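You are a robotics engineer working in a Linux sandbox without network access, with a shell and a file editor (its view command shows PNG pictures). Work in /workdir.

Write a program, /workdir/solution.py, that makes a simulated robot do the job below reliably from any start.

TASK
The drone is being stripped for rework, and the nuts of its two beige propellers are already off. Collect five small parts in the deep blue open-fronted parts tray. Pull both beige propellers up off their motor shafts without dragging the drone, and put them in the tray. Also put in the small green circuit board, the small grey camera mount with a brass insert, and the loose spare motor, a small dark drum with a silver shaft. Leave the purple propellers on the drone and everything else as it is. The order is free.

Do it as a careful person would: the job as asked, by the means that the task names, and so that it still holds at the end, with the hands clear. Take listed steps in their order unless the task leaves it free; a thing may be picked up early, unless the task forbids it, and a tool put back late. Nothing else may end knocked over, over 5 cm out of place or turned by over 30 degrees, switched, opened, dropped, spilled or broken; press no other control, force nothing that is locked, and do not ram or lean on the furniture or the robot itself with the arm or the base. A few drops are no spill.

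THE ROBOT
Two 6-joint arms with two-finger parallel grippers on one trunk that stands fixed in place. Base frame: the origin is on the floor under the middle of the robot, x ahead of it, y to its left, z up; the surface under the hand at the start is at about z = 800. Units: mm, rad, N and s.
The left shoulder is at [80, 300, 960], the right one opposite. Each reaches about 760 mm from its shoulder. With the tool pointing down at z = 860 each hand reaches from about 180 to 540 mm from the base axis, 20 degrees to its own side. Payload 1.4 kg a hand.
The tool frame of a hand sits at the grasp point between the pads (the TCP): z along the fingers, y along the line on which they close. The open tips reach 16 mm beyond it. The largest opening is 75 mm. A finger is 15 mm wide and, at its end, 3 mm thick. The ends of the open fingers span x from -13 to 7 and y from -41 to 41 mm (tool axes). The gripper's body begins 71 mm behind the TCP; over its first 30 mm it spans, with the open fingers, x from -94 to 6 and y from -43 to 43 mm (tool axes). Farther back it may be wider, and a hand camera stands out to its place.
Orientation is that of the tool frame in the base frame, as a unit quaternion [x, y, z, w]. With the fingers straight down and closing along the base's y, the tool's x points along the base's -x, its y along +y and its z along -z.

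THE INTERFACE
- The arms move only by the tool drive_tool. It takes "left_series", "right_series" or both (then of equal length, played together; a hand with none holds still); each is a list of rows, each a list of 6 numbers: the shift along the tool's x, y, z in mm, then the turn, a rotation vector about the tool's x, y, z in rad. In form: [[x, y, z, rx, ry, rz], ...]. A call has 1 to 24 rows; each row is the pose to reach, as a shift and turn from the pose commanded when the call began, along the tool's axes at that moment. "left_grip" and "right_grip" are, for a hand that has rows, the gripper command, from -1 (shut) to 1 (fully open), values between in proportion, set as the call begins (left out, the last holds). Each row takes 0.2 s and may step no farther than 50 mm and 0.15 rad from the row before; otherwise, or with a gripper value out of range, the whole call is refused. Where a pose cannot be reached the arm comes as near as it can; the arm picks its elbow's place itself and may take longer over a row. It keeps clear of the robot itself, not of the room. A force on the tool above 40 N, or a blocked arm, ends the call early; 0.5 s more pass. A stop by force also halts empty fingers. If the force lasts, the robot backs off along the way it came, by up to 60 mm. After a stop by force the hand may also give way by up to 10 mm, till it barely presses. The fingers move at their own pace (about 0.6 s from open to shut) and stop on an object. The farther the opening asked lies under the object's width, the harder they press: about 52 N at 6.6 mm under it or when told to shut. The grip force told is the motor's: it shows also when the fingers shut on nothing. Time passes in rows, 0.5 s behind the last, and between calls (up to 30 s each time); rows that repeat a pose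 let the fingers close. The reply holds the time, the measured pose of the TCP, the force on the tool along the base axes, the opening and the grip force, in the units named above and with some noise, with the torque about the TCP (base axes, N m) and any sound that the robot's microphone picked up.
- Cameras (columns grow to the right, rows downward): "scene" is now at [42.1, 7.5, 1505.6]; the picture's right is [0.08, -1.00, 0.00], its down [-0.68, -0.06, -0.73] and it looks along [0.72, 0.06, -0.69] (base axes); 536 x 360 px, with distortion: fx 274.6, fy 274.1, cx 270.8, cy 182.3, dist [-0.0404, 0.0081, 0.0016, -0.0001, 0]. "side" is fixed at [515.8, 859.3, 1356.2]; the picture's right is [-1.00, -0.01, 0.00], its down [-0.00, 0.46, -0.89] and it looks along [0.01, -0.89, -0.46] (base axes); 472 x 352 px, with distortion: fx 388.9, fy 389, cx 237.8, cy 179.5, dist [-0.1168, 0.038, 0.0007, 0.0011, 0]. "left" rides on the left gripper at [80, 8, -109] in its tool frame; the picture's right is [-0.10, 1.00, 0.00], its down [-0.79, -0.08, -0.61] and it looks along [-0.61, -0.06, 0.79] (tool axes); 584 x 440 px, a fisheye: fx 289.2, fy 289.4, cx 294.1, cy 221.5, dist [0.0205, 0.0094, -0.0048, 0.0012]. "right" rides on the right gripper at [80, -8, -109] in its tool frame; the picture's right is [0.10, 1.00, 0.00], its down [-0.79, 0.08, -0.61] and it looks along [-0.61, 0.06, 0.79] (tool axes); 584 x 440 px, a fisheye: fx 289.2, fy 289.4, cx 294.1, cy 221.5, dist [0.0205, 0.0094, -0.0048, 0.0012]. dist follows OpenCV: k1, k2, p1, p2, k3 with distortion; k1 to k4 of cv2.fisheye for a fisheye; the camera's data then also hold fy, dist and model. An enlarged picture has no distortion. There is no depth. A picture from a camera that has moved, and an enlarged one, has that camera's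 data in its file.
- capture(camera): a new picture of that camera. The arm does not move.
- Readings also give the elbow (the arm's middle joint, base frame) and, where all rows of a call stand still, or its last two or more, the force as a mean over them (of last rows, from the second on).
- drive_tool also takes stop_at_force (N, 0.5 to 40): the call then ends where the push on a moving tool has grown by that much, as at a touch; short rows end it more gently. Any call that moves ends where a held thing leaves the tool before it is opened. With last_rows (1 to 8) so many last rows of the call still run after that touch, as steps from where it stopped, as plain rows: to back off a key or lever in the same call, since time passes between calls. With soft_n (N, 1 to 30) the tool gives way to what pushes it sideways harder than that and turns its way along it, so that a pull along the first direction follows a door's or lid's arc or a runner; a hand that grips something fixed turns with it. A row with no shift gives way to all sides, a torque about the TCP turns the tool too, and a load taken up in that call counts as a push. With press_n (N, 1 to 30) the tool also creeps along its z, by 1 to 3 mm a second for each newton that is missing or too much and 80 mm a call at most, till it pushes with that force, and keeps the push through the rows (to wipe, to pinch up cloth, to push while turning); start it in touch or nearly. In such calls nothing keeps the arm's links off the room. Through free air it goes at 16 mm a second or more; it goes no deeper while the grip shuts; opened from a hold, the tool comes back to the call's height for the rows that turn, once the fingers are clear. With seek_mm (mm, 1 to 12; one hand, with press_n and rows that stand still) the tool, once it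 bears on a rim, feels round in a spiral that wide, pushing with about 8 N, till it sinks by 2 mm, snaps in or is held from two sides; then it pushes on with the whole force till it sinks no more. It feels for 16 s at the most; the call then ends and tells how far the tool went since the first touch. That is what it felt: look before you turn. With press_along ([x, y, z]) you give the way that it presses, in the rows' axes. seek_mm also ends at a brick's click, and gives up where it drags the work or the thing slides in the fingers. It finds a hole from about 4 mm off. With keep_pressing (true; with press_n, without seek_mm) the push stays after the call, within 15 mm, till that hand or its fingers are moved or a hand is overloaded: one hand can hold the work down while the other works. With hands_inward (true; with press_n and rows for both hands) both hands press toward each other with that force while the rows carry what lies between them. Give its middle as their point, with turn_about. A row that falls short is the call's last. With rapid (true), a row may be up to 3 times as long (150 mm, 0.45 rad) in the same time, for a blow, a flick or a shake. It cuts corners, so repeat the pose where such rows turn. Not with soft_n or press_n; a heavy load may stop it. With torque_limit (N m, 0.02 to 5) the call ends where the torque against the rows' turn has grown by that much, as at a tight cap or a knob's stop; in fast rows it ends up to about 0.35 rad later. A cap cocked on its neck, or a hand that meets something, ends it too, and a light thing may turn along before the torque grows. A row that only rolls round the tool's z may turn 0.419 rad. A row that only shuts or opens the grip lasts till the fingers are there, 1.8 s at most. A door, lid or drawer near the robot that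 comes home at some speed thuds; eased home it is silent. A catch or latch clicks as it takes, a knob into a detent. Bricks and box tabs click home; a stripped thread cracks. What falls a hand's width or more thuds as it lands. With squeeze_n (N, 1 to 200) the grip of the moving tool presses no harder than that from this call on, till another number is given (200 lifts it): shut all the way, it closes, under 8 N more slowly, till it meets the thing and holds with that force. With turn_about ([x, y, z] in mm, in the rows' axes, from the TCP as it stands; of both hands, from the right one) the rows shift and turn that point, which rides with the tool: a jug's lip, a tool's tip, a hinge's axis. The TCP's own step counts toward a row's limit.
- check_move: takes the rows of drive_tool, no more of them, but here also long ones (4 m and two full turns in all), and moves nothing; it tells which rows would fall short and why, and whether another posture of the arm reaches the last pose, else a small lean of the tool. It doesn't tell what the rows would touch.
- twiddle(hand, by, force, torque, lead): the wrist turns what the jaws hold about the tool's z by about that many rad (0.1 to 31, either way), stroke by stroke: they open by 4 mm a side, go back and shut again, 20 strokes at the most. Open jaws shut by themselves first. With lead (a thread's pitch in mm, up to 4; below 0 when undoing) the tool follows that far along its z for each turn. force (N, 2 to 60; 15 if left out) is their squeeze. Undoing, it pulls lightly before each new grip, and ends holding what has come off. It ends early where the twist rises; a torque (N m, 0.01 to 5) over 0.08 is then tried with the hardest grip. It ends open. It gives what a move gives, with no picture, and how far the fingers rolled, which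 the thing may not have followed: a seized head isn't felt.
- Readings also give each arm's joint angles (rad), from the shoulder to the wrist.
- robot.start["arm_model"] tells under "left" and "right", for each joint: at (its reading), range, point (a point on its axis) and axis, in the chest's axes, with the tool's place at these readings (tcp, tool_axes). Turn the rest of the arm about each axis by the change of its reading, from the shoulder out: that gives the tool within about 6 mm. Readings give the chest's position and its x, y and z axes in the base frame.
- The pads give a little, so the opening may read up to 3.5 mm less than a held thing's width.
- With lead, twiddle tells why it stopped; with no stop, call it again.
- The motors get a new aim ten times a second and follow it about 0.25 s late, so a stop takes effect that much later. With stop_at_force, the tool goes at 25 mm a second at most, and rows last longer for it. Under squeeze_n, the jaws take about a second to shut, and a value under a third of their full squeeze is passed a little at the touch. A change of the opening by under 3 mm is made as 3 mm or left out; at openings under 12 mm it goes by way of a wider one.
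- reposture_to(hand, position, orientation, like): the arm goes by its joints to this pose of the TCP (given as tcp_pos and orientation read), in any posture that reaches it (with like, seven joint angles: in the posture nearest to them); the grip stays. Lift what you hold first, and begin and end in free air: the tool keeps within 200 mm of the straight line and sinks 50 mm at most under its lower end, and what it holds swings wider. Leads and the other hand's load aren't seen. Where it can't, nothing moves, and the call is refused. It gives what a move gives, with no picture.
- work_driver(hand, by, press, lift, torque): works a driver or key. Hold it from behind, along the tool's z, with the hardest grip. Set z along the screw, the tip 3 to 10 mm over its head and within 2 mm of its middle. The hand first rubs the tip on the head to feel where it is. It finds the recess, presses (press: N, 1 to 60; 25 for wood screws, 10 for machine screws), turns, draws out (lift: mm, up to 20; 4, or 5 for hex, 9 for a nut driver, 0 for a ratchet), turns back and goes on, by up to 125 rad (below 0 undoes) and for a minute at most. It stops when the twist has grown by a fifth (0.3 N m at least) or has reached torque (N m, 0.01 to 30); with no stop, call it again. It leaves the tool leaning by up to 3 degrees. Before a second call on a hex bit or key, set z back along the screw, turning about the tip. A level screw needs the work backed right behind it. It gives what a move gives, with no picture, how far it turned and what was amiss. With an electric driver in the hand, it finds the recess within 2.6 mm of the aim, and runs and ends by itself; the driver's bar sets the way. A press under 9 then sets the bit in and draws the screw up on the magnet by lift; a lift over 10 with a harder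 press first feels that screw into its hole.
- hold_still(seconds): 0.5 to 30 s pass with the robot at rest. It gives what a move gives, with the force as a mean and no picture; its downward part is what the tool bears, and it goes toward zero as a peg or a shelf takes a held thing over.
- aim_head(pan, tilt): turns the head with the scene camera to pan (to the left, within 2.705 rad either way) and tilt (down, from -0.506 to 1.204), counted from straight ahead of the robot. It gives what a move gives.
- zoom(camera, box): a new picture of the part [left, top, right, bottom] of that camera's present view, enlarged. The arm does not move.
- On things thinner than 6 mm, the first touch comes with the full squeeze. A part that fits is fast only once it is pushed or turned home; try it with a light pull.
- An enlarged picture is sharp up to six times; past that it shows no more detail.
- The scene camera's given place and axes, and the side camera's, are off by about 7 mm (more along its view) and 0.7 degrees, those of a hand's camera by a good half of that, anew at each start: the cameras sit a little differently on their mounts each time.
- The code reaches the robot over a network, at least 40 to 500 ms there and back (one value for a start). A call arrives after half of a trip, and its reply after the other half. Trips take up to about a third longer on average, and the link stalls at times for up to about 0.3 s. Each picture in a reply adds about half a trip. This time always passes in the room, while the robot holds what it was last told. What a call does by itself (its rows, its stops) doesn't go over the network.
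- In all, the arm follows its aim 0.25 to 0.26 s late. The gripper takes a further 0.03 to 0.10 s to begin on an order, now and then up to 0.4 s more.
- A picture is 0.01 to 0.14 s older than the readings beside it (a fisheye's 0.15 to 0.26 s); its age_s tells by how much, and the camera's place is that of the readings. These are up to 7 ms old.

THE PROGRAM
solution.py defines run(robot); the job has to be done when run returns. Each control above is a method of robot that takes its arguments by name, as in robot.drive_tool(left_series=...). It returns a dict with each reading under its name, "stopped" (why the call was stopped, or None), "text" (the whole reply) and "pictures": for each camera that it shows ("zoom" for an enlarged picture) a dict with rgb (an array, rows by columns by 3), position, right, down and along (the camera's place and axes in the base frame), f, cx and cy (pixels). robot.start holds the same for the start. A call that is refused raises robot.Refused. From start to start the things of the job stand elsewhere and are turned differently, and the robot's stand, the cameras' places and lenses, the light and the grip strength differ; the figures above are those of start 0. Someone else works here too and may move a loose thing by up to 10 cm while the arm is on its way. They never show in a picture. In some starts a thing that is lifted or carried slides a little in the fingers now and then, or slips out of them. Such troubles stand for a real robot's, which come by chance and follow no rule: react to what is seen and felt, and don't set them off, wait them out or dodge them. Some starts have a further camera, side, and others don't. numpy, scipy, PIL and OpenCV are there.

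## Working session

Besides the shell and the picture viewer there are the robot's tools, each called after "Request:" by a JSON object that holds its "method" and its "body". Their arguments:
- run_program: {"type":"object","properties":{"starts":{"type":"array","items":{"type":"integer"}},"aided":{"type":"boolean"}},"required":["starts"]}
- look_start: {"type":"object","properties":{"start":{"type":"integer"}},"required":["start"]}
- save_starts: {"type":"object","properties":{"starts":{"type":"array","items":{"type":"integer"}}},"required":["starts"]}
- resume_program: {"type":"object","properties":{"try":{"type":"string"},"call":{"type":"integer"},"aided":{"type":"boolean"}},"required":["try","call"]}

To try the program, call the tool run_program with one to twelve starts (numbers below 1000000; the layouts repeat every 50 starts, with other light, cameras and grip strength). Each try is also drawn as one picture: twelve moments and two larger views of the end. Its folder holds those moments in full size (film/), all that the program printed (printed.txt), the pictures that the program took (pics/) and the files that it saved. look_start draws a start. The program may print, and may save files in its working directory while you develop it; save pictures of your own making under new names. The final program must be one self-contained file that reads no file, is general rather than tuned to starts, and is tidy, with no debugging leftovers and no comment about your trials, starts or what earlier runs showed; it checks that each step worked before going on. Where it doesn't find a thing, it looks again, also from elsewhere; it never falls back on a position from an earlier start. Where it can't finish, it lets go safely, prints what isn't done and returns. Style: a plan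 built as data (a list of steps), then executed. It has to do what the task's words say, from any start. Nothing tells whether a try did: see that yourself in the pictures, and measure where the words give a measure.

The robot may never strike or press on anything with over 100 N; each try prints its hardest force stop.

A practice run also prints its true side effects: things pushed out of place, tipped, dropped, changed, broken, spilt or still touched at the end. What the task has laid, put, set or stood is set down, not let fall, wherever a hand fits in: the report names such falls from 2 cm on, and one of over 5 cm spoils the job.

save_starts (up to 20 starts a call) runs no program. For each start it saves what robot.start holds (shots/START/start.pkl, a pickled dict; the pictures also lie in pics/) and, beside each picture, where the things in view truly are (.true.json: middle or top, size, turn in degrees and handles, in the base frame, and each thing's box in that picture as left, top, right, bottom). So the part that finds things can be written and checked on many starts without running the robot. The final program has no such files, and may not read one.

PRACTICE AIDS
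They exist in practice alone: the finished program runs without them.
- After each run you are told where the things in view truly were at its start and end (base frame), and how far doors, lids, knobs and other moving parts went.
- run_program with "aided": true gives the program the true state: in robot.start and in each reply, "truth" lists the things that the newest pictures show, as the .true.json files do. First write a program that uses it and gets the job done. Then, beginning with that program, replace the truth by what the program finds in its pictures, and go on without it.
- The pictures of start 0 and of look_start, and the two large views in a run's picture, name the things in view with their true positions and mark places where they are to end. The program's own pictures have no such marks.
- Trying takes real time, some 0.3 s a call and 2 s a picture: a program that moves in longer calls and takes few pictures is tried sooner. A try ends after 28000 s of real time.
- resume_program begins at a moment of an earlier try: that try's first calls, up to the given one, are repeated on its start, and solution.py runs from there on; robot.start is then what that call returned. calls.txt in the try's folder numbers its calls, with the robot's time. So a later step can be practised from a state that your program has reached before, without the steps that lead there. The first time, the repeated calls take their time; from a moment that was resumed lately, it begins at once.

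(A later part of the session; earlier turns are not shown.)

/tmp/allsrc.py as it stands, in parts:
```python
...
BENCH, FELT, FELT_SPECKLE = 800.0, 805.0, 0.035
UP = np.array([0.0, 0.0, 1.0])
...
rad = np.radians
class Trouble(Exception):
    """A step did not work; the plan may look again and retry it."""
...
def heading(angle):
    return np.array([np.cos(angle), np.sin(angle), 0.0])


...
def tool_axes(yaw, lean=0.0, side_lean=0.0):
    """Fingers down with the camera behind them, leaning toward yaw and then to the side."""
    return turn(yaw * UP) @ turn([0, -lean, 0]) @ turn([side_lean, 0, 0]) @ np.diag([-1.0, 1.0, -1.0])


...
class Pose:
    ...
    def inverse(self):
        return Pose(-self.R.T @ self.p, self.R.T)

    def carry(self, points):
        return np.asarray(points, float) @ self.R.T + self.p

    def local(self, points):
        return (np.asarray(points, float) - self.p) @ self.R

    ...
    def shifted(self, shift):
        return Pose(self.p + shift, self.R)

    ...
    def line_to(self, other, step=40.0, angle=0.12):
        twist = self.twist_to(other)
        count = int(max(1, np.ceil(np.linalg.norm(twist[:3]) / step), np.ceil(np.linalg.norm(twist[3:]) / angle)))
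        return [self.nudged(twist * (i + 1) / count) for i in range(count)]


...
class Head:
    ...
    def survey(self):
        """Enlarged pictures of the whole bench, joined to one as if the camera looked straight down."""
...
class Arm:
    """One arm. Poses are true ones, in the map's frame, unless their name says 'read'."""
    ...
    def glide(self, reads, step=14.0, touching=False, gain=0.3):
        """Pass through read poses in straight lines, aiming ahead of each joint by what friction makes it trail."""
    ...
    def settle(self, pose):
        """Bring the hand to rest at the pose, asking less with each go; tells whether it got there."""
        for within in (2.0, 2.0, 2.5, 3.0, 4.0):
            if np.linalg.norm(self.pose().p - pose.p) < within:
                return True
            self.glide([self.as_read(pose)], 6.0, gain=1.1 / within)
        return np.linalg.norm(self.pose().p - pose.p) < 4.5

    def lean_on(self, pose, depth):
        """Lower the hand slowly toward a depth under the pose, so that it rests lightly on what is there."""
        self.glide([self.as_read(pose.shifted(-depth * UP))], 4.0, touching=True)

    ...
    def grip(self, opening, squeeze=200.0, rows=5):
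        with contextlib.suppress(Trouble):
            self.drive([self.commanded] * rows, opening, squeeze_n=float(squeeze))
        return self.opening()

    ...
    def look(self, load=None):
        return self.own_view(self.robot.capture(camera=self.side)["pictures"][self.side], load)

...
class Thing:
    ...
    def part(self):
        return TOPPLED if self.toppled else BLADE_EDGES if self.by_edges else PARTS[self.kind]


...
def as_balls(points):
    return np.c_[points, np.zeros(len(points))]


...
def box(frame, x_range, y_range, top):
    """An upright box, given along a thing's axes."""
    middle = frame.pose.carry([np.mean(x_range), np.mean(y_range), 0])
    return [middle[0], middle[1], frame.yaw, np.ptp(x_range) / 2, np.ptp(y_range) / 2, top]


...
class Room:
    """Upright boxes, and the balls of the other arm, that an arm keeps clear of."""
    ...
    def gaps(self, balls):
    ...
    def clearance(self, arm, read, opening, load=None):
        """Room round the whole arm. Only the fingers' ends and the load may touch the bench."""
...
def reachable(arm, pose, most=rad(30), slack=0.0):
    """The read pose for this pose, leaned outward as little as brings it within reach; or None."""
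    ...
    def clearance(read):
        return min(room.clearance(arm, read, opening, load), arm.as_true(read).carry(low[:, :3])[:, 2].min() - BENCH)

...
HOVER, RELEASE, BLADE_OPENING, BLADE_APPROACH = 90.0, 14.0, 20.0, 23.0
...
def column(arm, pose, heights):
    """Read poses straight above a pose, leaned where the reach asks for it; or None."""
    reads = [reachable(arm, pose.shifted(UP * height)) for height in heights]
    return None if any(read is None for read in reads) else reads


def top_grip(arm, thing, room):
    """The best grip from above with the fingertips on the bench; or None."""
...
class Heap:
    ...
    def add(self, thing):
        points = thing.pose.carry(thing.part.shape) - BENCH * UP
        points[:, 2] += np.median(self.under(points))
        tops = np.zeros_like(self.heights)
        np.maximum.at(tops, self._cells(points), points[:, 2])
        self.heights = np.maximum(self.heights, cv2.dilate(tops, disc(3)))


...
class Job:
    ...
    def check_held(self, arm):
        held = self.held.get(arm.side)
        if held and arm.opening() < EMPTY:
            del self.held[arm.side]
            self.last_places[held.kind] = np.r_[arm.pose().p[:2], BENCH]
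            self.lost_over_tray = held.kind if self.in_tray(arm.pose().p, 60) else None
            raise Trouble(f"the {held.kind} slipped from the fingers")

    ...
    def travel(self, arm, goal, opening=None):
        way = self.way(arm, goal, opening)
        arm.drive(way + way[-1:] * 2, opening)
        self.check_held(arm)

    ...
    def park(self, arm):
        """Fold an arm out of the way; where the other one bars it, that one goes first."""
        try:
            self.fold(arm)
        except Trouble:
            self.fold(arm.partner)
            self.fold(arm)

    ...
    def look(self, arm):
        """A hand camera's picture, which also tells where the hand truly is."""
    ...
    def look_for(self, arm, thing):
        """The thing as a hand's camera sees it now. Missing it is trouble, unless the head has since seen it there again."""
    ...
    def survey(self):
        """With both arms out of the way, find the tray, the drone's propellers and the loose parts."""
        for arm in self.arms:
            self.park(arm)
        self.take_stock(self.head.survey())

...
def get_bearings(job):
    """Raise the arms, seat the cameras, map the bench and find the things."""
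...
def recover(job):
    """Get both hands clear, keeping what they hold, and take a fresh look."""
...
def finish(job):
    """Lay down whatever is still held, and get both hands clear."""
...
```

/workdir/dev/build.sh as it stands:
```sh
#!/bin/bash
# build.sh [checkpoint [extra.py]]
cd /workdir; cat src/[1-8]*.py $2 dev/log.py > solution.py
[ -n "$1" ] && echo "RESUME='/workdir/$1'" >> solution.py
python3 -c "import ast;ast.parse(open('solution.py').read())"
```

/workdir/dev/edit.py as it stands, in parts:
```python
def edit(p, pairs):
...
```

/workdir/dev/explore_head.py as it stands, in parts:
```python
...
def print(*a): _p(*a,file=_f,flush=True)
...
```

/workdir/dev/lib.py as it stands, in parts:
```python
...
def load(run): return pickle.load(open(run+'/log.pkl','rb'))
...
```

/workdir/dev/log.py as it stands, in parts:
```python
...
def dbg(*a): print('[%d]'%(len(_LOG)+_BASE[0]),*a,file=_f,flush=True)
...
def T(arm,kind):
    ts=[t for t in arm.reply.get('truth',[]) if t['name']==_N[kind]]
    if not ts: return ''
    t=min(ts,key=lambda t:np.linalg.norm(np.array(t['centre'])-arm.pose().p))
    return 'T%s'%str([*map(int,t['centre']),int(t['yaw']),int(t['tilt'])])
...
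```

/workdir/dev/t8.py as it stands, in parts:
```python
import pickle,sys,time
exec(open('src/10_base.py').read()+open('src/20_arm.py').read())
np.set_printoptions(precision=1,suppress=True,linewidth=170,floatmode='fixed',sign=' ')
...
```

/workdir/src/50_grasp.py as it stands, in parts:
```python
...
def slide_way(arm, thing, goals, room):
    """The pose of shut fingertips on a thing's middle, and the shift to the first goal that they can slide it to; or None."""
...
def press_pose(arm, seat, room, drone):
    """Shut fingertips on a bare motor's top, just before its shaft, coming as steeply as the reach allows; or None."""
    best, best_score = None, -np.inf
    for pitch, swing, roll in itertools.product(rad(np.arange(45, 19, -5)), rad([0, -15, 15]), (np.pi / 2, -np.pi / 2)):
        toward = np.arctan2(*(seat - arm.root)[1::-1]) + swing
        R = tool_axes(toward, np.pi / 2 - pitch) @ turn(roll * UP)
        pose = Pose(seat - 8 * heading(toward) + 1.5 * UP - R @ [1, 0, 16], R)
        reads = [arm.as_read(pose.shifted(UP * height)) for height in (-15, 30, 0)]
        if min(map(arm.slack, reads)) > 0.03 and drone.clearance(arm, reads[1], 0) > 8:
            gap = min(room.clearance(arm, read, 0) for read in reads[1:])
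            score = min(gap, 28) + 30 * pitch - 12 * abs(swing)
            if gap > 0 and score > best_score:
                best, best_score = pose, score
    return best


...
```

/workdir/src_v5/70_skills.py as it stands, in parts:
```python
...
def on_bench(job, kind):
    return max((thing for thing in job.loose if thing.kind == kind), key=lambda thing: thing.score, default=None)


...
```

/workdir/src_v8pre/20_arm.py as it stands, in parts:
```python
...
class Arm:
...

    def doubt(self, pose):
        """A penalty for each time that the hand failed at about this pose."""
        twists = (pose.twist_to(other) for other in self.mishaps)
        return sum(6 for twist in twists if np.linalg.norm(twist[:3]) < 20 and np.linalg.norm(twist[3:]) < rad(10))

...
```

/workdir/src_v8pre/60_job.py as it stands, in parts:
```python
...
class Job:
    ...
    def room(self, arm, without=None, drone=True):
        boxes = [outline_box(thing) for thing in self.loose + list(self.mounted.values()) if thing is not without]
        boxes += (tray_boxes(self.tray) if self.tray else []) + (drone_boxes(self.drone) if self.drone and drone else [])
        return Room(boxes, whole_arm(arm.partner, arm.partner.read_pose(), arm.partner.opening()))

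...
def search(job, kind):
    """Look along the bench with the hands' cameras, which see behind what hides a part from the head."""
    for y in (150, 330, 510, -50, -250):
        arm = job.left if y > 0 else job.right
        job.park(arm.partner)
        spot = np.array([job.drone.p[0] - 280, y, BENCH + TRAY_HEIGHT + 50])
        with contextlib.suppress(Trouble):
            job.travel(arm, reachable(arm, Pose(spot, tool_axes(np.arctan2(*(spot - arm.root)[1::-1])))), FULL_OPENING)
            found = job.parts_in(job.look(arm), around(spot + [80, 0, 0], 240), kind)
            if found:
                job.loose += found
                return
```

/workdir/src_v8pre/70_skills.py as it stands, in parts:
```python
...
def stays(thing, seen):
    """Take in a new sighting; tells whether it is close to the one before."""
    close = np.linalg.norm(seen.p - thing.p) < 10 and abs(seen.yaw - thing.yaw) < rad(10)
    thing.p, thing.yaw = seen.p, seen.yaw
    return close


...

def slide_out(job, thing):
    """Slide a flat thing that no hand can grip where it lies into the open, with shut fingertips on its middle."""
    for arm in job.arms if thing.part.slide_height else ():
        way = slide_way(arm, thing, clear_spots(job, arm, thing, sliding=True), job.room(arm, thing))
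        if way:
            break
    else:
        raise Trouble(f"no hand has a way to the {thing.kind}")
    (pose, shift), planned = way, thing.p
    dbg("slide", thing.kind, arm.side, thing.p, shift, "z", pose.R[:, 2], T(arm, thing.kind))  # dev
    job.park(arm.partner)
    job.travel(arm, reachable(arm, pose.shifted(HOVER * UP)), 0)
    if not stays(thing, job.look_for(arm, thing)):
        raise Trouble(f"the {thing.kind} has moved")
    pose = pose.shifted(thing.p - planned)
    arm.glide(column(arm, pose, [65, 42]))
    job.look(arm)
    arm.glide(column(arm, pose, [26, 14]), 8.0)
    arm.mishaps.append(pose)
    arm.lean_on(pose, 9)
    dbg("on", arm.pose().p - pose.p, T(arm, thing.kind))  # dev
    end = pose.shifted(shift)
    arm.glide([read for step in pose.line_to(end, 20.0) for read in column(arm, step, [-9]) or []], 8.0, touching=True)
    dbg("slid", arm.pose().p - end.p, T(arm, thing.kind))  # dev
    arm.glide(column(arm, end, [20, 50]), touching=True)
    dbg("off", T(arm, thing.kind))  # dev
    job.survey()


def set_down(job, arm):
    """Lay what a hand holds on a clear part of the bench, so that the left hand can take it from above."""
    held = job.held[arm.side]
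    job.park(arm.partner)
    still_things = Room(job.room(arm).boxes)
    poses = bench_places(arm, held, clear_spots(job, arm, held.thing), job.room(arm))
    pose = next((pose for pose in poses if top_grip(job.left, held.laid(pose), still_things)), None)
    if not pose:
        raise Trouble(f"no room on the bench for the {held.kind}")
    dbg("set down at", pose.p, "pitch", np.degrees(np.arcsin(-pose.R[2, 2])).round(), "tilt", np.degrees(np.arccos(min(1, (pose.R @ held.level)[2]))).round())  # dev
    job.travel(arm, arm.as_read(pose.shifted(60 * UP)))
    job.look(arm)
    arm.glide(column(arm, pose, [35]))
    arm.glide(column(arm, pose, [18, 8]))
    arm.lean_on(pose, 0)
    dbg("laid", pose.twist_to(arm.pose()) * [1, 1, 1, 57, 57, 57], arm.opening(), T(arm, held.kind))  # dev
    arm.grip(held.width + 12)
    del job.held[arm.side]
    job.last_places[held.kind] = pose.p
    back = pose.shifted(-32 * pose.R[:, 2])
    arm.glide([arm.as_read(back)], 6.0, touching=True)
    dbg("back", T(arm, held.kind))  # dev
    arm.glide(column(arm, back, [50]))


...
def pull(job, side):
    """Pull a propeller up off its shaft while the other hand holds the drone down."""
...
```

```bash
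cd /workdir && for s in 185 203 188 212; do echo == $s; grep -E "\] (slide|on |slid|off )" runs/037_start$s/out.txt | cut -c1-170 | head -28; done
```

```text
== 185
[18] slide mount left [396.8 -21.6 800. ] [-26.8 -68.4   0. ] z [ 0.  0. -1.] T[401, -25, 807, 127, 0]
[24] on [ 0.7 -1.1  2. ] T[401, -25, 807, 127, 0]
[25] slid [4.7 1.5 3.1] T[381, -89, 807, 127, 0]
[26] off T[381, -90, 807, 127, 0]
[37] slide board left [450.5  42.8 800. ] [59.5 67.2  0. ] z [ 0.3  0.2 -0.9] T[456, 40, 801, -94, 0]
[50] slide mount left [377. -86. 800.] [-7. 76.  0.] z [-0.1 -0.2 -1. ] T[381, -90, 807, 127, 0]
[57] on [-0.1 -0.6  1.6] T[382, -90, 807, 127, 0]
[58] slid [ 7.5 -9.1  0.9] T[382, -24, 807, 125, 0]
[59] off T[381, -22, 807, 125, 0]
[70] slide board left [450.6  42.8 800. ] [39.4 87.2  0. ] z [ 0.6  0.3 -0.7] T[456, 40, 801, -94, 0]
[76] on [ 2.7 -0.5 -0.6] T[459, 39, 801, -94, 0]
[77] slid [ 1.8 -6.5 -4.1] T[492, 93, 801, -91, 0]
[78] off T[492, 93, 801, -91, 0]
[150] slide propeller left [ 462.5 -121.7  800. ] [  7.5 131.7   0. ] z [ 0.1 -0.5 -0.8] T[718, -37, 842, -96, 0]
[157] on [ 2.5 -1.9 -1.1] T[474, -140, 804, -60, 0]
[158] slid [ 2.8 -4.4 -3.6] T[482, -17, 804, -53, 0]
[159] off T[482, -16, 804, -53, 0]
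[170] slide propeller left [470.1  -0.9 800. ] [ -0.1 -99.1   0. ] z [ 0.5  0.3 -0.9] T[482, -16, 804, -53, 0]
[176] on [ 2.3 -2.7 -1. ] T[483, -17, 803, -53, 3]
[177] slid [ 2.   9.8 -6.3] T[487, -22, 804, -52, 0]
[178] off T[487, -22, 804, -52, 0]
[189] slide propeller left [475.1  -7.2 800. ] [ -5.1 -92.8   0. ] z [ 0.1 -0.3 -0.9] T[487, -22, 804, -52, 0]
[195] on [ 2.7 -2.1 -1.4] T[489, -24, 804, -52, 0]
[196] slid [ 3.6  5.1 -6.3] T[491, -42, 804, -51, 0]
[197] off T[491, -42, 804, -51, 0]
== 203
[18] slide mount left [506.8  94.  800. ] [-56.8 -64.    0. ] z [ 0.  0. -1.] T[495, 89, 807, -139, 0]
[25] on [-1.4  1.2  0.6] T[495, 89, 807, -139, 0]
[26] slid [8.4 3.4 2.3] T[451, 31, 807, -140, 0]
[27] off T[451, 31, 807, -140, 0]
[38] slide board left [420.  244.9 800. ] [  70.  -114.9    0. ] z [ 0.2  0.1 -1. ] T[409, 241, 801, 114, 0]
[44] on [ 1.4  0.2 -2.7] T[409, 241, 801, 114, 0]
[45] slid [ 0.   4.7 -4.5] T[469, 160, 801, 109, 0]
[46] off T[469, 160, 801, 109, 0]
[56] slide mount left [462.4  35.8 800. ] [-12.4 -75.8   0. ] z [ 0.1  0.2 -1. ] T[451, 31, 807, -140, 0]
[71] slide board left [479.6 163.7 800. ] [ 60.4 -43.7   0. ] z [ 0.2  0.1 -1. ] T[469, 160, 801, 109, 0]
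[77] on [-0.   0.4 -1.8] T[469, 160, 801, 109, 0]
[78] slid [-1.3  6.3 -2.9] T[519, 133, 802, 107, 0]
[79] off T[520, 133, 801, 107, 0]
[153] slide propeller left [ 472.7 -112.4  800. ] [37.3 72.4  0. ] z [ 0.2 -0.1 -1. ] T[770, 117, 842, -94, 1]
[160] on [ 2.6 -1.8 -1.5] T[469, -132, 804, -61, 0]
[161] slid [-1.5 -5.7 -5.5] T[478, -115, 804, -62, 6]
[162] off T[478, -115, 804, -62, 0]
[173] slide propeller left [483.3 -96.9 800. ] [-13.3 -73.1   0. ] z [ 0.7  0.1 -0.7] T[770, 117, 842, -94, 1]
[180] on [ 3.8 -3.3 -3.6] T[475, -113, 804, -61, 0]
[181] slid [ 4.4  2.3 -5.4] T[460, -132, 804, -99, 0]
[182] off T[460, -132, 804, -99, 0]
[193] slide propeller left [ 475.  -113.1  800. ] [45.  73.1  0. ] z [ 0.3 -0.1 -0.9] T[770, 117, 842, -94, 1]
[200] on [ 1.3 -2.  -2.7] T[462, -133, 804, -99, 0]
[201] slid [ 1.7  0.1 -8.8] T[470, -127, 804, -97, 0]
[202] off T[470, -127, 804, -97, 0]
== 188
[18] slide mount left [491.4 -17.9 800. ] [-51.4  67.9   0. ] z [ 0.6 -0.3 -0.7] T[499, -17, 807, -38, 0]
[24] on [ 3.3 -2.8 -3. ] T[498, -17, 807, -38, 0]
[25] slid [ 3. -2. -6.] T[442, 51, 807, -37, 0]
[26] off T[441, 52, 807, -37, 0]
[36] slide board left [386.6 198.8 800. ] [53.4 61.2  0. ] z [-0.1 -0.2 -1. ] T[397, 201, 801, -33, 0]
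[42] on [ 1.  -1.1 -2.3] T[397, 201, 801, -33, 0]
[43] slid [-4.1 -3.6 -3.9] T[433, 243, 801, -31, 0]
[44] off T[433, 243, 801, -31, 0]
[54] slide mount left [432.8  50.7 800. ] [-22.8 -80.7   0. ] z [ 0.  0. -1.] T[441, 52, 807, -37, 0]
[60] on [ 1.7 -1.1  1.8] T[441, 52, 807, -37, 0]
[61] slid [3.8 4.8 3.6] T[423, -18, 807, -52, 0]
[62] off T[423, -18, 807, -52, 0]
[73] slide board left [421.8 241.2 800. ] [88.2 18.8  0. ] z [-0.1  0.2 -1. ] T[433, 243, 801, -31, 0]
[79] on [ 0.8 -0.2 -2.1] T[433, 243, 801, -31, 0]
[80] slid [-6.3 -0.1 -3.4] T[490, 259, 801, -33, 0]
[81] off T[490, 259, 801, -33, 0]
[155] slide propeller left [492.   61.4 800. ] [ 78.  -41.4   0. ] z [ 0.4 -0.2 -0.9] T[509, 51, 804, -49, 0]
[161] on [ 1.5  0.3 -7.7] T[567, 25, 804, -49, 0]
[162] slid [ 1.7  0.  -7.5] T[608, 7, 804, -30, 0]
[163] off T[608, 7, 804, -30, 0]
[173] slide propeller left [588.5  15.  800. ] [-78.5  35.    0. ] z [ 0.5 -0.3 -0.9] T[767, 116, 842, -94, 0]
[179] on [ 3.7 -2.1 -1.7] T[613, 5, 803, -29, 0]
[180] slid [ 7.3 -4.  -2.4] T[540, 34, 804, -35, 0]
[181] off T[537, 35, 804, -36, 0]
[191] slide propeller left [518.4  44.  800. ] [ 41.6 -64.    0. ] z [ 0.2 -0.1 -1. ] T[537, 35, 804, -36, 0]
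[198] on [ 1.7 -1.  -1.7] T[539, 35, 803, -36, 0]
[199] slid [-2.9  7.9 -7.8] T[548, 29, 804, -36, 0]
[200] off T[548, 29, 804, -36, 0]
== 212
[18] slide mount left [ 387.2 -120.1  800. ] [-107.2   -9.9    0. ] z [ 0.3 -0.2 -0.9] T[380, -126, 807, -62, 0]
[25] on [ 1.5 -1.9 -3.3] T[380, -126, 807, -62, 0]
[26] slid [ -0.5   0.9 -10.7] T[355, -127, 807, -62, 0]
[27] off T[355, -127, 807, -62, 0]
[38] slide board left [431.6  15.2 800. ] [-91.6  14.8   0. ] z [ 0.  0. -1.] T[427, 9, 801, -179, 0]
[44] on [-0.   0.9 -0.8] T[427, 9, 801, -179, 0]
[45] slid [ 8.6 -6.1 -1.8] T[364, 15, 802, -178, 0]
[46] off T[363, 15, 801, -178, 0]
[56] slide mount left [ 362.1 -121.4  800. ] [-82.1  -8.6   0. ] z [-0.3 -0.5 -0.9] T[355, -127, 807, -62, 0]
[63] on [ 2.3 -2.9 -2.9] T[355, -127, 807, -62, 0]
[64] slid [ 0.5 -0.3 -7.8] T[340, -131, 807, -62, 0]
[65] off T[340, -131, 807, -62, 0]
[76] slide board left [367.8  20.3 800. ] [ 72.2 -10.3   0. ] z [ 0.2  0.4 -0.9] T[363, 15, 801, -178, 0]
[82] on [ 1.  -1.  -0.5] T[363, 15, 801, -178, 0]
[83] slid [-5.8  0.2 -1.9] T[414, 8, 801, -179, 0]
[84] off T[414, 8, 801, -179, 0]
```

```bash
cd /workdir && cp src_v8pre/*.py src/ && python3 - <<'E'
exec(open('/workdir/dev/edit.py').read())
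edit('src/70_skills.py',[(("    (pose, shift), planned = way, thing.p","def set_down"),
'''    (pose, shift), planned = way, thing.p
    dbg("slide", thing.kind, arm.side, thing.p, shift, "z", pose.R[:, 2], "x", pose.R[:, 0], T(arm, thing.kind))  # dev
    job.park(arm.partner)
    job.travel(arm, reachable(arm, pose.shifted(HOVER * UP)), 0)
    if not stays(thing, job.look_for(arm, thing)):
        raise Trouble(f"the {thing.kind} has moved")
    pose = pose.shifted(thing.p - planned - X_BACK * shift / np.linalg.norm(shift))
    arm.glide(column(arm, pose, [65, 42]))
    job.look(arm)
    arm.glide(column(arm, pose, [26, 14]), 8.0)
    arm.settle(pose.shifted(4 * UP))
    dbg("over", arm.pose().p - pose.p, T(arm, thing.kind))  # dev
    arm.mishaps.append(pose)
    pose = pose.shifted(-0.3 * X_DEPTH * heading(np.arctan2(*(pose.p - arm.root)[1::-1])))
    arm.lean_on(pose, X_DEPTH)
    dbg("on", arm.pose().p - pose.p, T(arm, thing.kind))  # dev
    end = pose.shifted(shift)
    arm.glide([read for step in pose.line_to(end, 20.0) for read in column(arm, step, [-X_DEPTH]) or []], X_STEP, touching=True)
    dbg("slid", arm.pose().p - end.p, T(arm, thing.kind))  # dev
    arm.glide(column(arm, end, [20, 50]), touching=True)
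    dbg("off", T(arm, thing.kind))  # dev
    job.survey()


''')])
E
cat > dev/x_slide2.py <<'E'


_spots = clear_spots
def clear_spots(job, arm, thing, sliding=False):
    spots = _spots(job, arm, thing, sliding)
    return [s for s in spots if not sliding or np.linalg.norm(s - thing.p) > 60]


def run(robot):
    global X_BACK, X_DEPTH, X_STEP
    job = Job(robot)
    get_bearings(job)
    rng = np.random.default_rng(int(abs(job.tray.p[0] * 100)))
    def slide(kind):
        Arm.doubt, old = (lambda s, pose: rng.uniform(0, 25)), Arm.doubt
        try:
            slide_out(job, job.on_bench(kind))
        except Exception as e:
            dbg("EXC", traceback.format_exc()[-100:].replace("\n", " "))
            recover(job)
        Arm.doubt = old
    pull(job, "right")
    set_down(job, job.right)
    job.survey()
    for X_BACK, X_DEPTH, X_STEP in [(2, 5, 8), (2, 5, 16), (2, 9, 16), (2, 14, 8)] * 2:
        dbg("PARAMS", X_BACK, X_DEPTH, X_STEP)
        slide("propeller")
    finish(job)
E
dev/build.sh "" dev/x_slide2.py
```

```text
(no output)
```

Request:
{"method": "run_program", "body": {"starts": [185,203,188], "aided": true}}

```text
start 185: the program ran to its end; ended at 446 s after 244 calls; force stops 0; side effects: none; picture: runs/039_start185/film.png
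truly, at the start (base frame, mm): propeller middle [716.0, -32.0, 842.0], turned -90.0 degrees; parts bin middle [446.0, 230.0, 862.0], turned -67.0 degrees; propeller middle [696.0, -224.0, 842.0], turned -90.0 degrees; spare motor middle [560.0, -5.0, 802.0], turned 179.0 degrees; circuit board middle [456.0, 40.0, 801.0], turned -94.0 degrees; printed camera mount middle [401.0, -25.0, 807.0], turned 127.0 degrees; circuit board middle [650.0, 290.0, 806.0], turned -82.0 degrees; brass insert middle [401.0, -25.0, 817.0], slid to 0.0 (shut 0.0, open 5.0); battery pack middle [660.0, 450.0, 824.0], turned -90.0 degrees; front left motor middle [698.0, -211.0, 831.0], turned to 0.0 degrees (shut 0.0, open 360.0); spare motor's bell middle [560.0, -5.0, 811.0], turned to -0.0 degrees (shut 0.0, open 360.0); solder reel middle [745.0, 170.0, 843.0], turned to -0.0 degrees (shut 0.0, open 360.0); solder dispenser middle [736.0, 170.0, 829.0], turned -90.0 degrees; plug of the red pack middle [660.0, 577.0, 809.0], turned 0.0 degrees; battery pack middle [740.0, 480.0, 824.0], turned -90.0 degrees; battery checker middle [800.0, 290.0, 817.0], turned -86.0 degrees
truly, at the end (base frame, mm): propeller middle [717.0, -32.0, 842.0], turned -89.0 degrees; parts bin middle [446.0, 230.0, 862.0], turned -67.0 degrees; propeller middle [468.0, -164.0, 804.0], turned -26.0 degrees; spare motor middle [560.0, -5.0, 802.0], turned 179.0 degrees; circuit board middle [456.0, 40.0, 801.0], turned -94.0 degrees; printed camera mount middle [401.0, -25.0, 807.0], turned 127.0 degrees
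truly, parts that move: brass insert slides from 0 (shut) to 5 (open) mm: 0 at the start, 0 to 0 on the way, 0 at the end; front left motor turns from 0 (shut) to 360 (open) degrees: 0 at the start, -4 to 0 on the way, -4 at the end; spare motor's bell turns from 0 (shut) to 360 (open) degrees: -0 at the start, -0 to -0 on the way, -0 at the end; solder reel turns from 0 (shut) to 360 (open) degrees: -0 at the start, -0 to -0 on the way, -0 at the end; front right motor turns from 0 (shut) to 360 (open) degrees: 0 at the start, 0 to 1.5 on the way, 1.1 at the end; front battery strap turns from -12 (shut) to 35 (open) degrees: -0 at the start, -0.1 to -0 on the way, -0.1 at the end; rear left motor turns from 0 (shut) to 360 (open) degrees: 0 at the start, 0 to 0 on the way, -0 at the end; rear battery strap turns from -12 (shut) to 35 (open) degrees: 0 at the start, 0 to 0 on the way, 0 at the end

start 203: the program ran to its end; ended at 414 s after 251 calls; force stops 0; side effects: none; picture: runs/039_start203/film.png
truly, at the start (base frame, mm): propeller middle [766.0, 118.0, 842.0], turned -90.0 degrees; parts bin middle [490.0, 420.0, 862.0], turned -7.0 degrees; propeller middle [746.0, -74.0, 842.0], turned -90.0 degrees; spare motor middle [476.0, 215.0, 802.0], turned 97.0 degrees; circuit board middle [409.0, 241.0, 801.0], turned 114.0 degrees; printed camera mount middle [495.0, 89.0, 807.0], turned -139.0 degrees; spare motor's bell middle [476.0, 215.0, 811.0], turned to -0.0 degrees (shut 0.0, open 360.0); brass insert middle [495.0, 89.0, 817.0], slid to 0.0 (shut 0.0, open 5.0); circuit board middle [700.0, 440.0, 806.0], turned -82.0 degrees; front left motor middle [748.0, -61.0, 831.0], turned to 0.0 degrees (shut 0.0, open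 360.0)
truly, at the end (base frame, mm): propeller middle [768.0, 117.0, 842.0], turned -92.0 degrees; parts bin middle [490.0, 420.0, 862.0], turned -7.0 degrees; propeller middle [470.0, -62.0, 804.0], turned -67.0 degrees; circuit board middle [409.0, 241.0, 801.0], turned 114.0 degrees; printed camera mount middle [495.0, 89.0, 807.0], turned -139.0 degrees
truly, parts that move: spare motor's bell turns from 0 (shut) to 360 (open) degrees: -0 at the start, -0 to -0 on the way, -0 at the end; brass insert slides from 0 (shut) to 5 (open) mm: 0 at the start, 0 to 0 on the way, 0 at the end; front left motor turns from 0 (shut) to 360 (open) degrees: 0 at the start, -8.2 to 0.1 on the way, -1.8 at the end; front right motor turns from 0 (shut) to 360 (open) degrees: 0 at the start, -3.2 to 0.6 on the way, -1.8 at the end; front battery strap turns from -12 (shut) to 35 (open) degrees: -0 at the start, -0.1 to -0 on the way, -0.1 at the end; rear battery strap turns from -12 (shut) to 35 (open) degrees: 0 at the start, 0 to 0 on the way, -0 at the end; solder reel turns from 0 (shut) to 360 (open) degrees: -0 at the start, -0 to -0 on the way, -0 at the end; rear right motor turns from 0 (shut) to 360 (open) degrees: 0 at the start, 0 to 0 on the way, 0 at the end

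start 188: the program ran to its end; ended at 440 s after 242 calls; force stops 1, the hardest at 40 N; side effects: none; picture: runs/039_start188/film.png
truly, at the start (base frame, mm): propeller middle [766.0, 118.0, 842.0], turned -90.0 degrees; parts bin middle [549.0, 470.0, 862.0], turned -23.0 degrees; propeller middle [746.0, -74.0, 842.0], turned -90.0 degrees; spare motor middle [518.0, 163.0, 802.0], turned 173.0 degrees; circuit board middle [397.0, 201.0, 801.0], turned -33.0 degrees; printed camera mount middle [499.0, -17.0, 807.0], turned -38.0 degrees; spare motor's bell middle [518.0, 163.0, 811.0], turned to -0.0 degrees (shut 0.0, open 360.0); brass insert middle [499.0, -17.0, 817.0], slid to -0.0 (shut 0.0, open 5.0); circuit board middle [700.0, 440.0, 806.0], turned -82.0 degrees; solder reel middle [795.0, 320.0, 843.0], turned to -0.0 degrees (shut 0.0, open 360.0); front right motor middle [753.0, 120.0, 831.0], turned to 0.0 degrees (shut 0.0, open 360.0); solder dispenser middle [786.0, 320.0, 829.0], turned -90.0 degrees; front left motor middle [748.0, -61.0, 831.0], turned to 0.0 degrees (shut 0.0, open 360.0); battery pack middle [710.0, 600.0, 824.0], turned -90.0 degrees
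truly, at the end (base frame, mm): propeller middle [768.0, 117.0, 842.0], turned -90.0 degrees; parts bin middle [549.0, 470.0, 862.0], turned -23.0 degrees; propeller middle [545.0, 57.0, 804.0], turned -51.0 degrees; spare motor middle [518.0, 163.0, 802.0], turned 173.0 degrees; circuit board middle [397.0, 201.0, 801.0], turned -33.0 degrees; printed camera mount middle [499.0, -17.0, 807.0], turned -38.0 degrees
truly, parts that move: spare motor's bell turns from 0 (shut) to 360 (open) degrees: -0 at the start, -0 to -0 on the way, -0 at the end; brass insert slides from 0 (shut) to 5 (open) mm: -0 at the start, -0 to -0 on the way, -0 at the end; solder reel turns from 0 (shut) to 360 (open) degrees: -0 at the start, -0 to -0 on the way, -0 at the end; front right motor turns from 0 (shut) to 360 (open) degrees: 0 at the start, -1.9 to 1.3 on the way, -0.2 at the end; front left motor turns from 0 (shut) to 360 (open) degrees: 0 at the start, -17.2 to 0 on the way, -15.7 at the end; front battery strap turns from -12 (shut) to 35 (open) degrees: -0 at the start, -0.1 to -0 on the way, -0 at the end; rear right motor turns from 0 (shut) to 360 (open) degrees: 0 at the start, 0 to 0 on the way, 0 at the end; rear battery strap turns from -12 (shut) to 35 (open) degrees: 0 at the start, 0 to 0 on the way, -0 at the end
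```

```bash
cd /workdir; for s in 185 203 188; do echo == $s; grep -E "\] (PARAMS|slide|over|on |slid|off |EXC)" runs/039_start$s/out.txt | python3 -c "
import sys,re
for blk in sys.stdin.read().split('PARAMS')[1:]:
    L=blk.split('\n');o=L[0]
    for l in L[1:]:
        l=re.sub(r'^\[\d+\] ?','',l)
        if l.startswith('slide'): o+=' '+re.sub(r' +',' ',re.sub(r'T\[.*','',l[l.index(']')+1:]))
        elif l.startswith(('on','slid','EXC')): o+=' | '+re.sub(r' +',' ',l)[:70]
    print(o)
"; done
```

```text
== 185
 2 5 8  [59.7 -8.5 0. ] z [ 0.2 -0.4 -0.9] x [-0.9 -0.5 0. ]  | on [ 1.2 -1.6 -0.7] T[417, -174, 804, -47, 0] | slid [-0.3 0.4 -6.7] T[428, -180, 804, -48, 0]
 2 5 16  [47.5 37.4 0. ] z [ 0.1 -0.5 -0.8] x [ 0.8 0.5 -0.2]  | on [ 2. -3.2 -1.2] T[430, -181, 804, -48, 0] | slid [ 0.8 -2.7 -3.1] T[474, -148, 804, -48, 0]
 2 9 16  [-47.9 -45.1 0. ] z [ 0.3 -0.6 -0.7] x [-0.4 0.6 -0.7]  | on [ 4.1 -4.4 -1. ] T[475, -149, 804, -48, 0] | slid [ 6.1 2.3 -6.4] T[468, -158, 804, -49, 0]
 2 14 8  [-52.5 -44.4 0. ] z [ 0.4 -0.2 -0.9] x [-0.5 -0.9 0. ]  | on [ 7.6 -7.5 -1.3] T[473, -163, 803, -49, 0] | slid [13.8 -0.6 -0.7] T[445, -191, 805, -47, 5]
 2 5 8  [31.3 79.1 0. ] z [ 0.3 -0.4 -0.8] x [ 0.5 0.8 -0.2]  | on [ 1.7 -3.2 -0.2] T[445, -192, 803, -47, 5] | slid [-0.2 0.4 -5.8] T[450, -179, 804, -28, 0]
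 2 5 16  [-0.6 60.1 0. ] z [-0. -0.7 -0.7] x [ 0. 0.7 -0.7]  | EXC uble(f"the {thing.kind} is not where it was") <run_path>.Trouble: 
 2 9 16  [-0.6 60.1 0. ] z [ 0.4 -0.2 -0.9] x [-0.5 -0.9 0. ]  | on [ 3.5 -5.7 -1.2] T[452, -181, 804, -28, 0] | slid [ 1.9 -6.2 -2.9] T[449, -158, 804, -27, 7]
 2 14 8  [60.5 -0.8 0. ] z [ 0.4 -0.3 -0.8] x [0.8 0.5 0.2]  | on [ 3.9 -5.3 -2.8] T[450, -161, 804, -28, 0] | slid [-2.9 -5.3 -8.6] T[468, -164, 804, -26, 0]
== 203
 2 5 8  [-7.4 63.7 0. ] z [ 0.3 -0.2 -0.9] x [ 0. 1. -0.2]  | on [ 1.1 -1.7 -3.4] T[478, -160, 804, -72, 0] | slid [ 1.3 -0.4 -5.1] T[478, -160, 804, -72, 0]
 2 5 16  [-15.3 74.6 0. ] z [ 0.2 -0.4 -0.9] x [-0.9 -0.5 0. ]  | on [ 3.1 -2.1 -1. ] T[478, -162, 803, -72, 1] | slid [ 0.6 0.4 -6.5] T[476, -156, 804, -72, 0]
 2 9 16  [-12.9 70. 0. ] z [ 0.5 -0.3 -0.9] x [-0.9 0. -0.5]  | on [ 3.4 -4.2 -0.2] T[477, -157, 804, -72, 0] | slid [ 5.4 -7.1 -2.8] T[468, -97, 804, -67, 0]
 2 14 8  [-2.2 69.6 0. ] z [ 0.2 -0.1 -1. ] x [0.5 0.9 0. ]  | on [ 3.3 -3.6 1.1] T[466, -95, 804, -67, 0] | slid [ 9.2 -11.9 -0.2] T[471, -48, 806, -69, 7]
 2 5 8  [ -8.5 -66.7 0. ] z [ 0.1 -0.2 -1. ] x [-0.9 -0.5 0. ]  | on [ 1. -0.8 -1.7] T[472, -49, 804, -69, 0] | slid [ 1.4 -0.9 -4.6] T[472, -51, 804, -70, 0]
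 2 5 16  [ -8.6 -64.9 0. ] z [ 0.2 0.1 -1. ] x [0.8 0.5 0.2]  | on [ 2.2 -1.1 2.6] T[472, -50, 804, -70, 0] | slid [ 2.8 0.8 -1.9] T[475, -73, 804, -69, 0]
 2 9 16  [-12.1 -62.7 0. ] z [ 0.2 -0.1 -1. ] x [-0.5 -0.9 0. ]  | on [ 3.8 -3.1 -0.7] T[477, -75, 804, -69, 0] | slid [ 2. 1.1 -6.4] T[473, -108, 803, -69, 1]
 2 14 8  [-10.2 62.2 0. ] z [ 0.1 -0.3 -0.9] x [ 0.5 0.8 -0.2]  | on [ 1.4 -2.9 0.4] T[474, -108, 804, -69, 0] | slid [ 9.5 -13.6 -0.6] T[471, -63, 804, -67, 0]
== 188
 2 5 8  [-70.1 8.2 0. ] z [ 0.2 -0.1 -1. ] x [0.5 0.9 0. ]  | on [ 3.4 -2. -0.9] T[579, 60, 803, -50, 3] | slid [ 1. 1.4 -6.3] T[561, 63, 804, -50, 0]
 2 5 16  [-83.4 5.9 0. ] z [ 0.3 -0. -1. ] x [-0. -1. 0.]  | on [ 3.1 -0.9 -1.2] T[563, 62, 804, -51, 0] | slid [-0.2 0.4 -6.2] T[548, 63, 804, -50, 0]
 2 9 16  [-70.1 6.3 0. ] z [ 0.4 -0.3 -0.9] x [0.5 0.9 0. ]  | on [ 4.9 -2.5 -1.4] T[550, 62, 803, -50, 0] | slid [ 3.1 -0.5 -6.2] T[533, 63, 804, -49, 0]
 2 14 8  [-65.2 6. 0. ] z [ 0.5 0. -0.9] x [-0.9 0. -0.5]  | on [ 4.5 -1.3 -1.4] T[534, 63, 803, -49, 0] | slid [14.7 -5.8 -1.8] T[485, 67, 804, -48, 0]
 2 5 8  [ 68.1 -10. 0. ] z [ 0.1 0.2 -1. ] x [0.5 0.8 0.2]  | on [ 1.5 -1.1 -0.3] T[480, 70, 804, -47, 0] | slid [ 0.6 -0.4 -6. ] T[489, 69, 804, -47, 0]
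 2 5 16  [59.2 -9.7 0. ] z [ 0.2 -0.1 -1. ] x [-0.5 -0.9 0. ]  | on [ 0.4 0. -0.7] T[489, 69, 804, -47, 0] | slid [-1.1 -1.2 -5.5] T[505, 62, 804, -49, 0]
 2 9 16  [63. -2.4 0. ] z [-0. -0.2 -1. ] x [ 0. 1. -0.2]  | on [ 3.3 -1.2 -0.7] T[505, 62, 804, -49, 0] | slid [-8.8 -0.9 -7.8] T[516, 60, 804, -49, 0]
 2 14 8  [62.2 -0.8 0. ] z [ 0.3 -0. -1. ] x [0. 1. 0.]  | on [ 3.8 -1. -2.1] T[516, 60, 803, -49, 0] | EXC ts limit at 40 N (the readings are from after the stop); the comma
```

```bash
cd /workdir && grep -n "STOPPED" -B4 -A4 runs/039_start188/out.txt | cut -c1-330 | head -14; python3 - <<'E'
import pickle,numpy as np
for s in (185,203,188):
    st,L=pickle.load(open(f'/workdir/runs/039_start{s}/log.pkl','rb'))
    import re
    for l in open(f'/workdir/runs/039_start{s}/out.txt'):
        m=re.match(r'\[(\d+)\] (on|slid) ',l)
        if m: print(m[2],np.round(L[int(m[1])-1][2]['left_force']).astype(int),end=' ')
    print()
E
```

```text
178-[229] glide left 2 False [ 0.9 -0.2  0.4] [-1.2  2.4 -3.3  6.5 -1.6 -2.2] [-0.9 -0.3 -2.7  1.2 -2.5  2.4]
179-[229] over [ 0.9 -0.2  4.3] T[516, 60, 804, -49, 0]
180-[230] glide left 5 True [ 3.6 -1.  12.2] [  4.1   6.8  30.8 -30.   21.8  -0.5] [-1.5  1.  -4.5  4.8 -3.4  1.2]
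181-[230] on [ 3.8 -1.  -2.1] T[516, 60, 803, -49, 0]
182:[231] STOPPED stopped in row 9 (left hand): the force on the tool passed its limit at 40 N (the readings are from after the stop); the commanded pose is now the measured one
183-[231] TEXT stops so far: 1, the hardest at 40 N
184-[231] TEXT stopped in row 9 (left hand): the force on the tool passed its limit at 40 N (the readings are from after the stop); the commanded pose is now the measured one
185-[231] EXC ts limit at 40 N (the readings are from after the stop); the commanded pose is now the measured one 
186-[232] TEXT stops so far: 1, the hardest at 40 N
on [-1  2  2] slid [-12  11   1] on [-8  8  2] slid [-10   8   1] on [ 2 -3  3] slid [-8 10  1] on [ 3 -3  3] slid [-3  8  2] on [ 3 -5  2] slid [ 5 -6 -2] on [ 2 -2  2] slid [ 5 -7  0] on [-2  3  4] slid [-6  7  1] 
on [ 2 -2 -2] slid [ 6 -6  0] on [ 5 -5  1] slid [ 6 -5  0] on [  8 -10   2] slid [ 4 -5 -1] on [ 3 -5  4] slid [ 3 -6  2] on [ 5 -3  1] slid [-12  10   0] on [ 3 -4  2] slid [-7 11  1] on [ 4 -3  5] slid [-10  11   0] on [ 6 -5  2] slid [ 7 -7  0] 
on [ 4 -4  4] slid [ 5 -3  0] on [ 4 -2  3] slid [ 5 -2 -2] on [1 1 4] slid [ 6 -4 -2] on [ 2 -1  8] slid [ 5 -3  0] on [ 4 -4  3] slid [ 3 -3  0] on [1 0 5] slid [-10   2   1] on [ 6 -4  4] slid [-14   5   1] on [ 4 -4  7] 
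```

```bash
cd /workdir && python3 - <<'E'
exec(open('/workdir/dev/edit.py').read())
edit('src/70_skills.py',[(("def slide_out(job, thing):","def set_down"),
'''def slide_out(job, thing):
    """Slide a flat thing that no hand can grip where it lies into the open, with shut fingertips on its middle."""
    for arm in job.arms if thing.part.slide_height else ():
        way = slide_way(arm, thing, clear_spots(job, arm, thing, sliding=True), job.room(arm, thing))
        if way:
            break
    else:
        raise Trouble(f"no hand has a way to the {thing.kind}")
    (pose, shift), planned = way, thing.p
    dbg("slide", thing.kind, arm.side, thing.p, shift, "z", pose.R[:, 2], "x", pose.R[:, 0], T(arm, thing.kind))  # dev
    job.park(arm.partner)
    job.travel(arm, reachable(arm, pose.shifted(HOVER * UP)), 0)
    if not stays(thing, job.look_for(arm, thing)):
        raise Trouble(f"the {thing.kind} has moved")
    pose = pose.shifted(thing.p - planned - 2 * shift / np.linalg.norm(shift))
    arm.glide(column(arm, pose, [65, 42]))
    job.look(arm)
    arm.glide(column(arm, pose, [26, 14]), 8.0)
    arm.settle(pose.shifted(4 * UP))
    dbg("over", arm.pose().p - pose.p, T(arm, thing.kind))  # dev
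    arm.mishaps.append(pose)
    aim = pose.shifted(-4 * heading(arm.bearing(pose.p)) - 14 * UP)  # a pressing hand gives way outward
    arm.lean_on(aim, 0)
    dbg("on", arm.pose().p - pose.p, T(arm, thing.kind))  # dev
    arm.glide([read for step in aim.line_to(aim.shifted(shift), 20.0) for read in column(arm, step, [0]) or []], 8.0, touching=True)
    dbg("slid", arm.pose().p - pose.p - shift, T(arm, thing.kind))  # dev
    arm.glide(column(arm, pose.shifted(shift), [20, 50]), touching=True)
    dbg("off", T(arm, thing.kind))  # dev
    job.survey()


'''),
])
edit('src/20_arm.py',[("    def doubt(self, pose):","""    def bearing(self, point):
        return np.arctan2(*(point - self.root)[1::-1])

    def doubt(self, pose):""")])
edit('src/50_grasp.py',[("np.arctan2(*(seat - arm.root)[1::-1]) + swing","arm.bearing(seat) + swing")])
edit('src/60_job.py',[("tool_axes(np.arctan2(*(spot - arm.root)[1::-1]))","tool_axes(arm.bearing(spot))")])
E
grep -n "arm.root" src/*.py | head; cat dev/x_drop2.py
```

```text
src/40_room.py:108:    axis = np.cross(unit((pose.p - arm.root) * [1, 1, 0]), UP)


def run(robot):
    job = Job(robot)
    get_bearings(job)
    rng = np.random.default_rng(int(abs(job.tray.p[0] * 100)))
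    for kind in ("motor", "mount", "board"):
        try:
            thing = job.on_bench(kind)
            arm = job.left if top_grip(job.left, thing, job.room(job.left, thing)) else job.right
            job.park(arm.partner)
            grasp(job, arm, thing, approach(job, arm, thing))
            spots = clear_spots(job, arm, 45)
            spot = spots[rng.integers(min(6, len(spots)))]
            yaw = np.arctan2(*(spot - arm.root)[1::-1])
            for lean in (85, 75, 65, 55, 45, 30):
                goal = reachable(arm, Pose(spot + 120 * UP, tool_axes(yaw, rad(lean), rad(rng.uniform(-20, 20)))), 0)
                if goal and job.room(arm).clearance(arm, goal, 60, job.held[arm.side].load) > 15:
                    break
            job.travel(arm, goal)
            arm.grip(70)
            del job.held[arm.side]
            job.last_places[kind] = arm.pose().p
            job.loose.append(Thing(kind, spot))
            dbg("DROPPED", kind, lean, spot, T(arm, kind))
        except Exception as e:
            dbg("EXC", repr(e))
    recover(job)
    for t in robot.capture(camera="scene").get("truth", []):
        if t["name"] in list(_N.values())[:3]:
            dbg("TRUE", t["name"], t["centre"], t["yaw"], t["tilt"])
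    dbg("TOPPLED", [(t.kind, t.toppled) for t in job.loose])
    plan = make_plan(job)[1:4]
    for step in plan:
        carry_out(job, step)
    recover(job)
    finish(job)
    print([(step.name, step.done()) for step in plan])
```

```bash
cd /workdir && cat > dev/x_drop3.py <<'E'


_put, _dropped = put_in_tray, set()
def put_in_tray(job, place):
    arm, held = job.left, job.held["left"]
    if held.kind == "motor" or held.kind in _dropped:
        return _put(job, place)
    _dropped.add(held.kind)
    rng = np.random.default_rng(int(abs(job.tray.p[0] * 100)))
    walls = Room([box(job.tray, (-118, 118), (-75, 75), BENCH + 125)], trunk=False)
    base, best = held.thing.pose @ held.pose.inverse(), None
    for _ in range(4000):
        p = job.tray.p + np.r_[rng.uniform(-200, 200, 2), 0]
        thing = replace(held.thing, p=np.r_[p[:2], BENCH], yaw=rng.uniform(0, 6.3))
        g = walls.gaps(as_balls(thing.pose.carry(thing.part.shape))).min()
        if not 6 < g < 22 or not -370 < job.drone.pose.local(p)[0] < -150 or np.linalg.norm((p - job.tray.p)[:2]) < 60:
            continue
        if min([np.linalg.norm(o.p - thing.p) for o in job.loose] + [999]) < 110 or (p - job.tray.p)[1] > 20:
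            continue
        for h in range(30, 150, 20):
            read = reachable(arm, (thing.pose @ held.pose.inverse()).shifted(h * UP), rad(8))
            if read and job.room(arm).clearance(arm, read, 60, held.load) > 6:
                if (not best or h < best[0]) and not any(top_grip(a, thing, job.room(a)) for a in job.arms):
                    best = h, read, thing
                break
        if best and best[0] <= 70:
            break
    if not best:
        dbg("NO DROP SPOT", held.kind)
        return _put(job, place)
    job.travel(arm, best[1])
    arm.grip(55)
    dbg("DROPPED", held.kind, best[0], best[2].p, T(arm, held.kind))
    arm.grip(0)
    job.check_held(arm)
E
dev/build.sh "" dev/x_drop3.py
```

```text
(no output)
```

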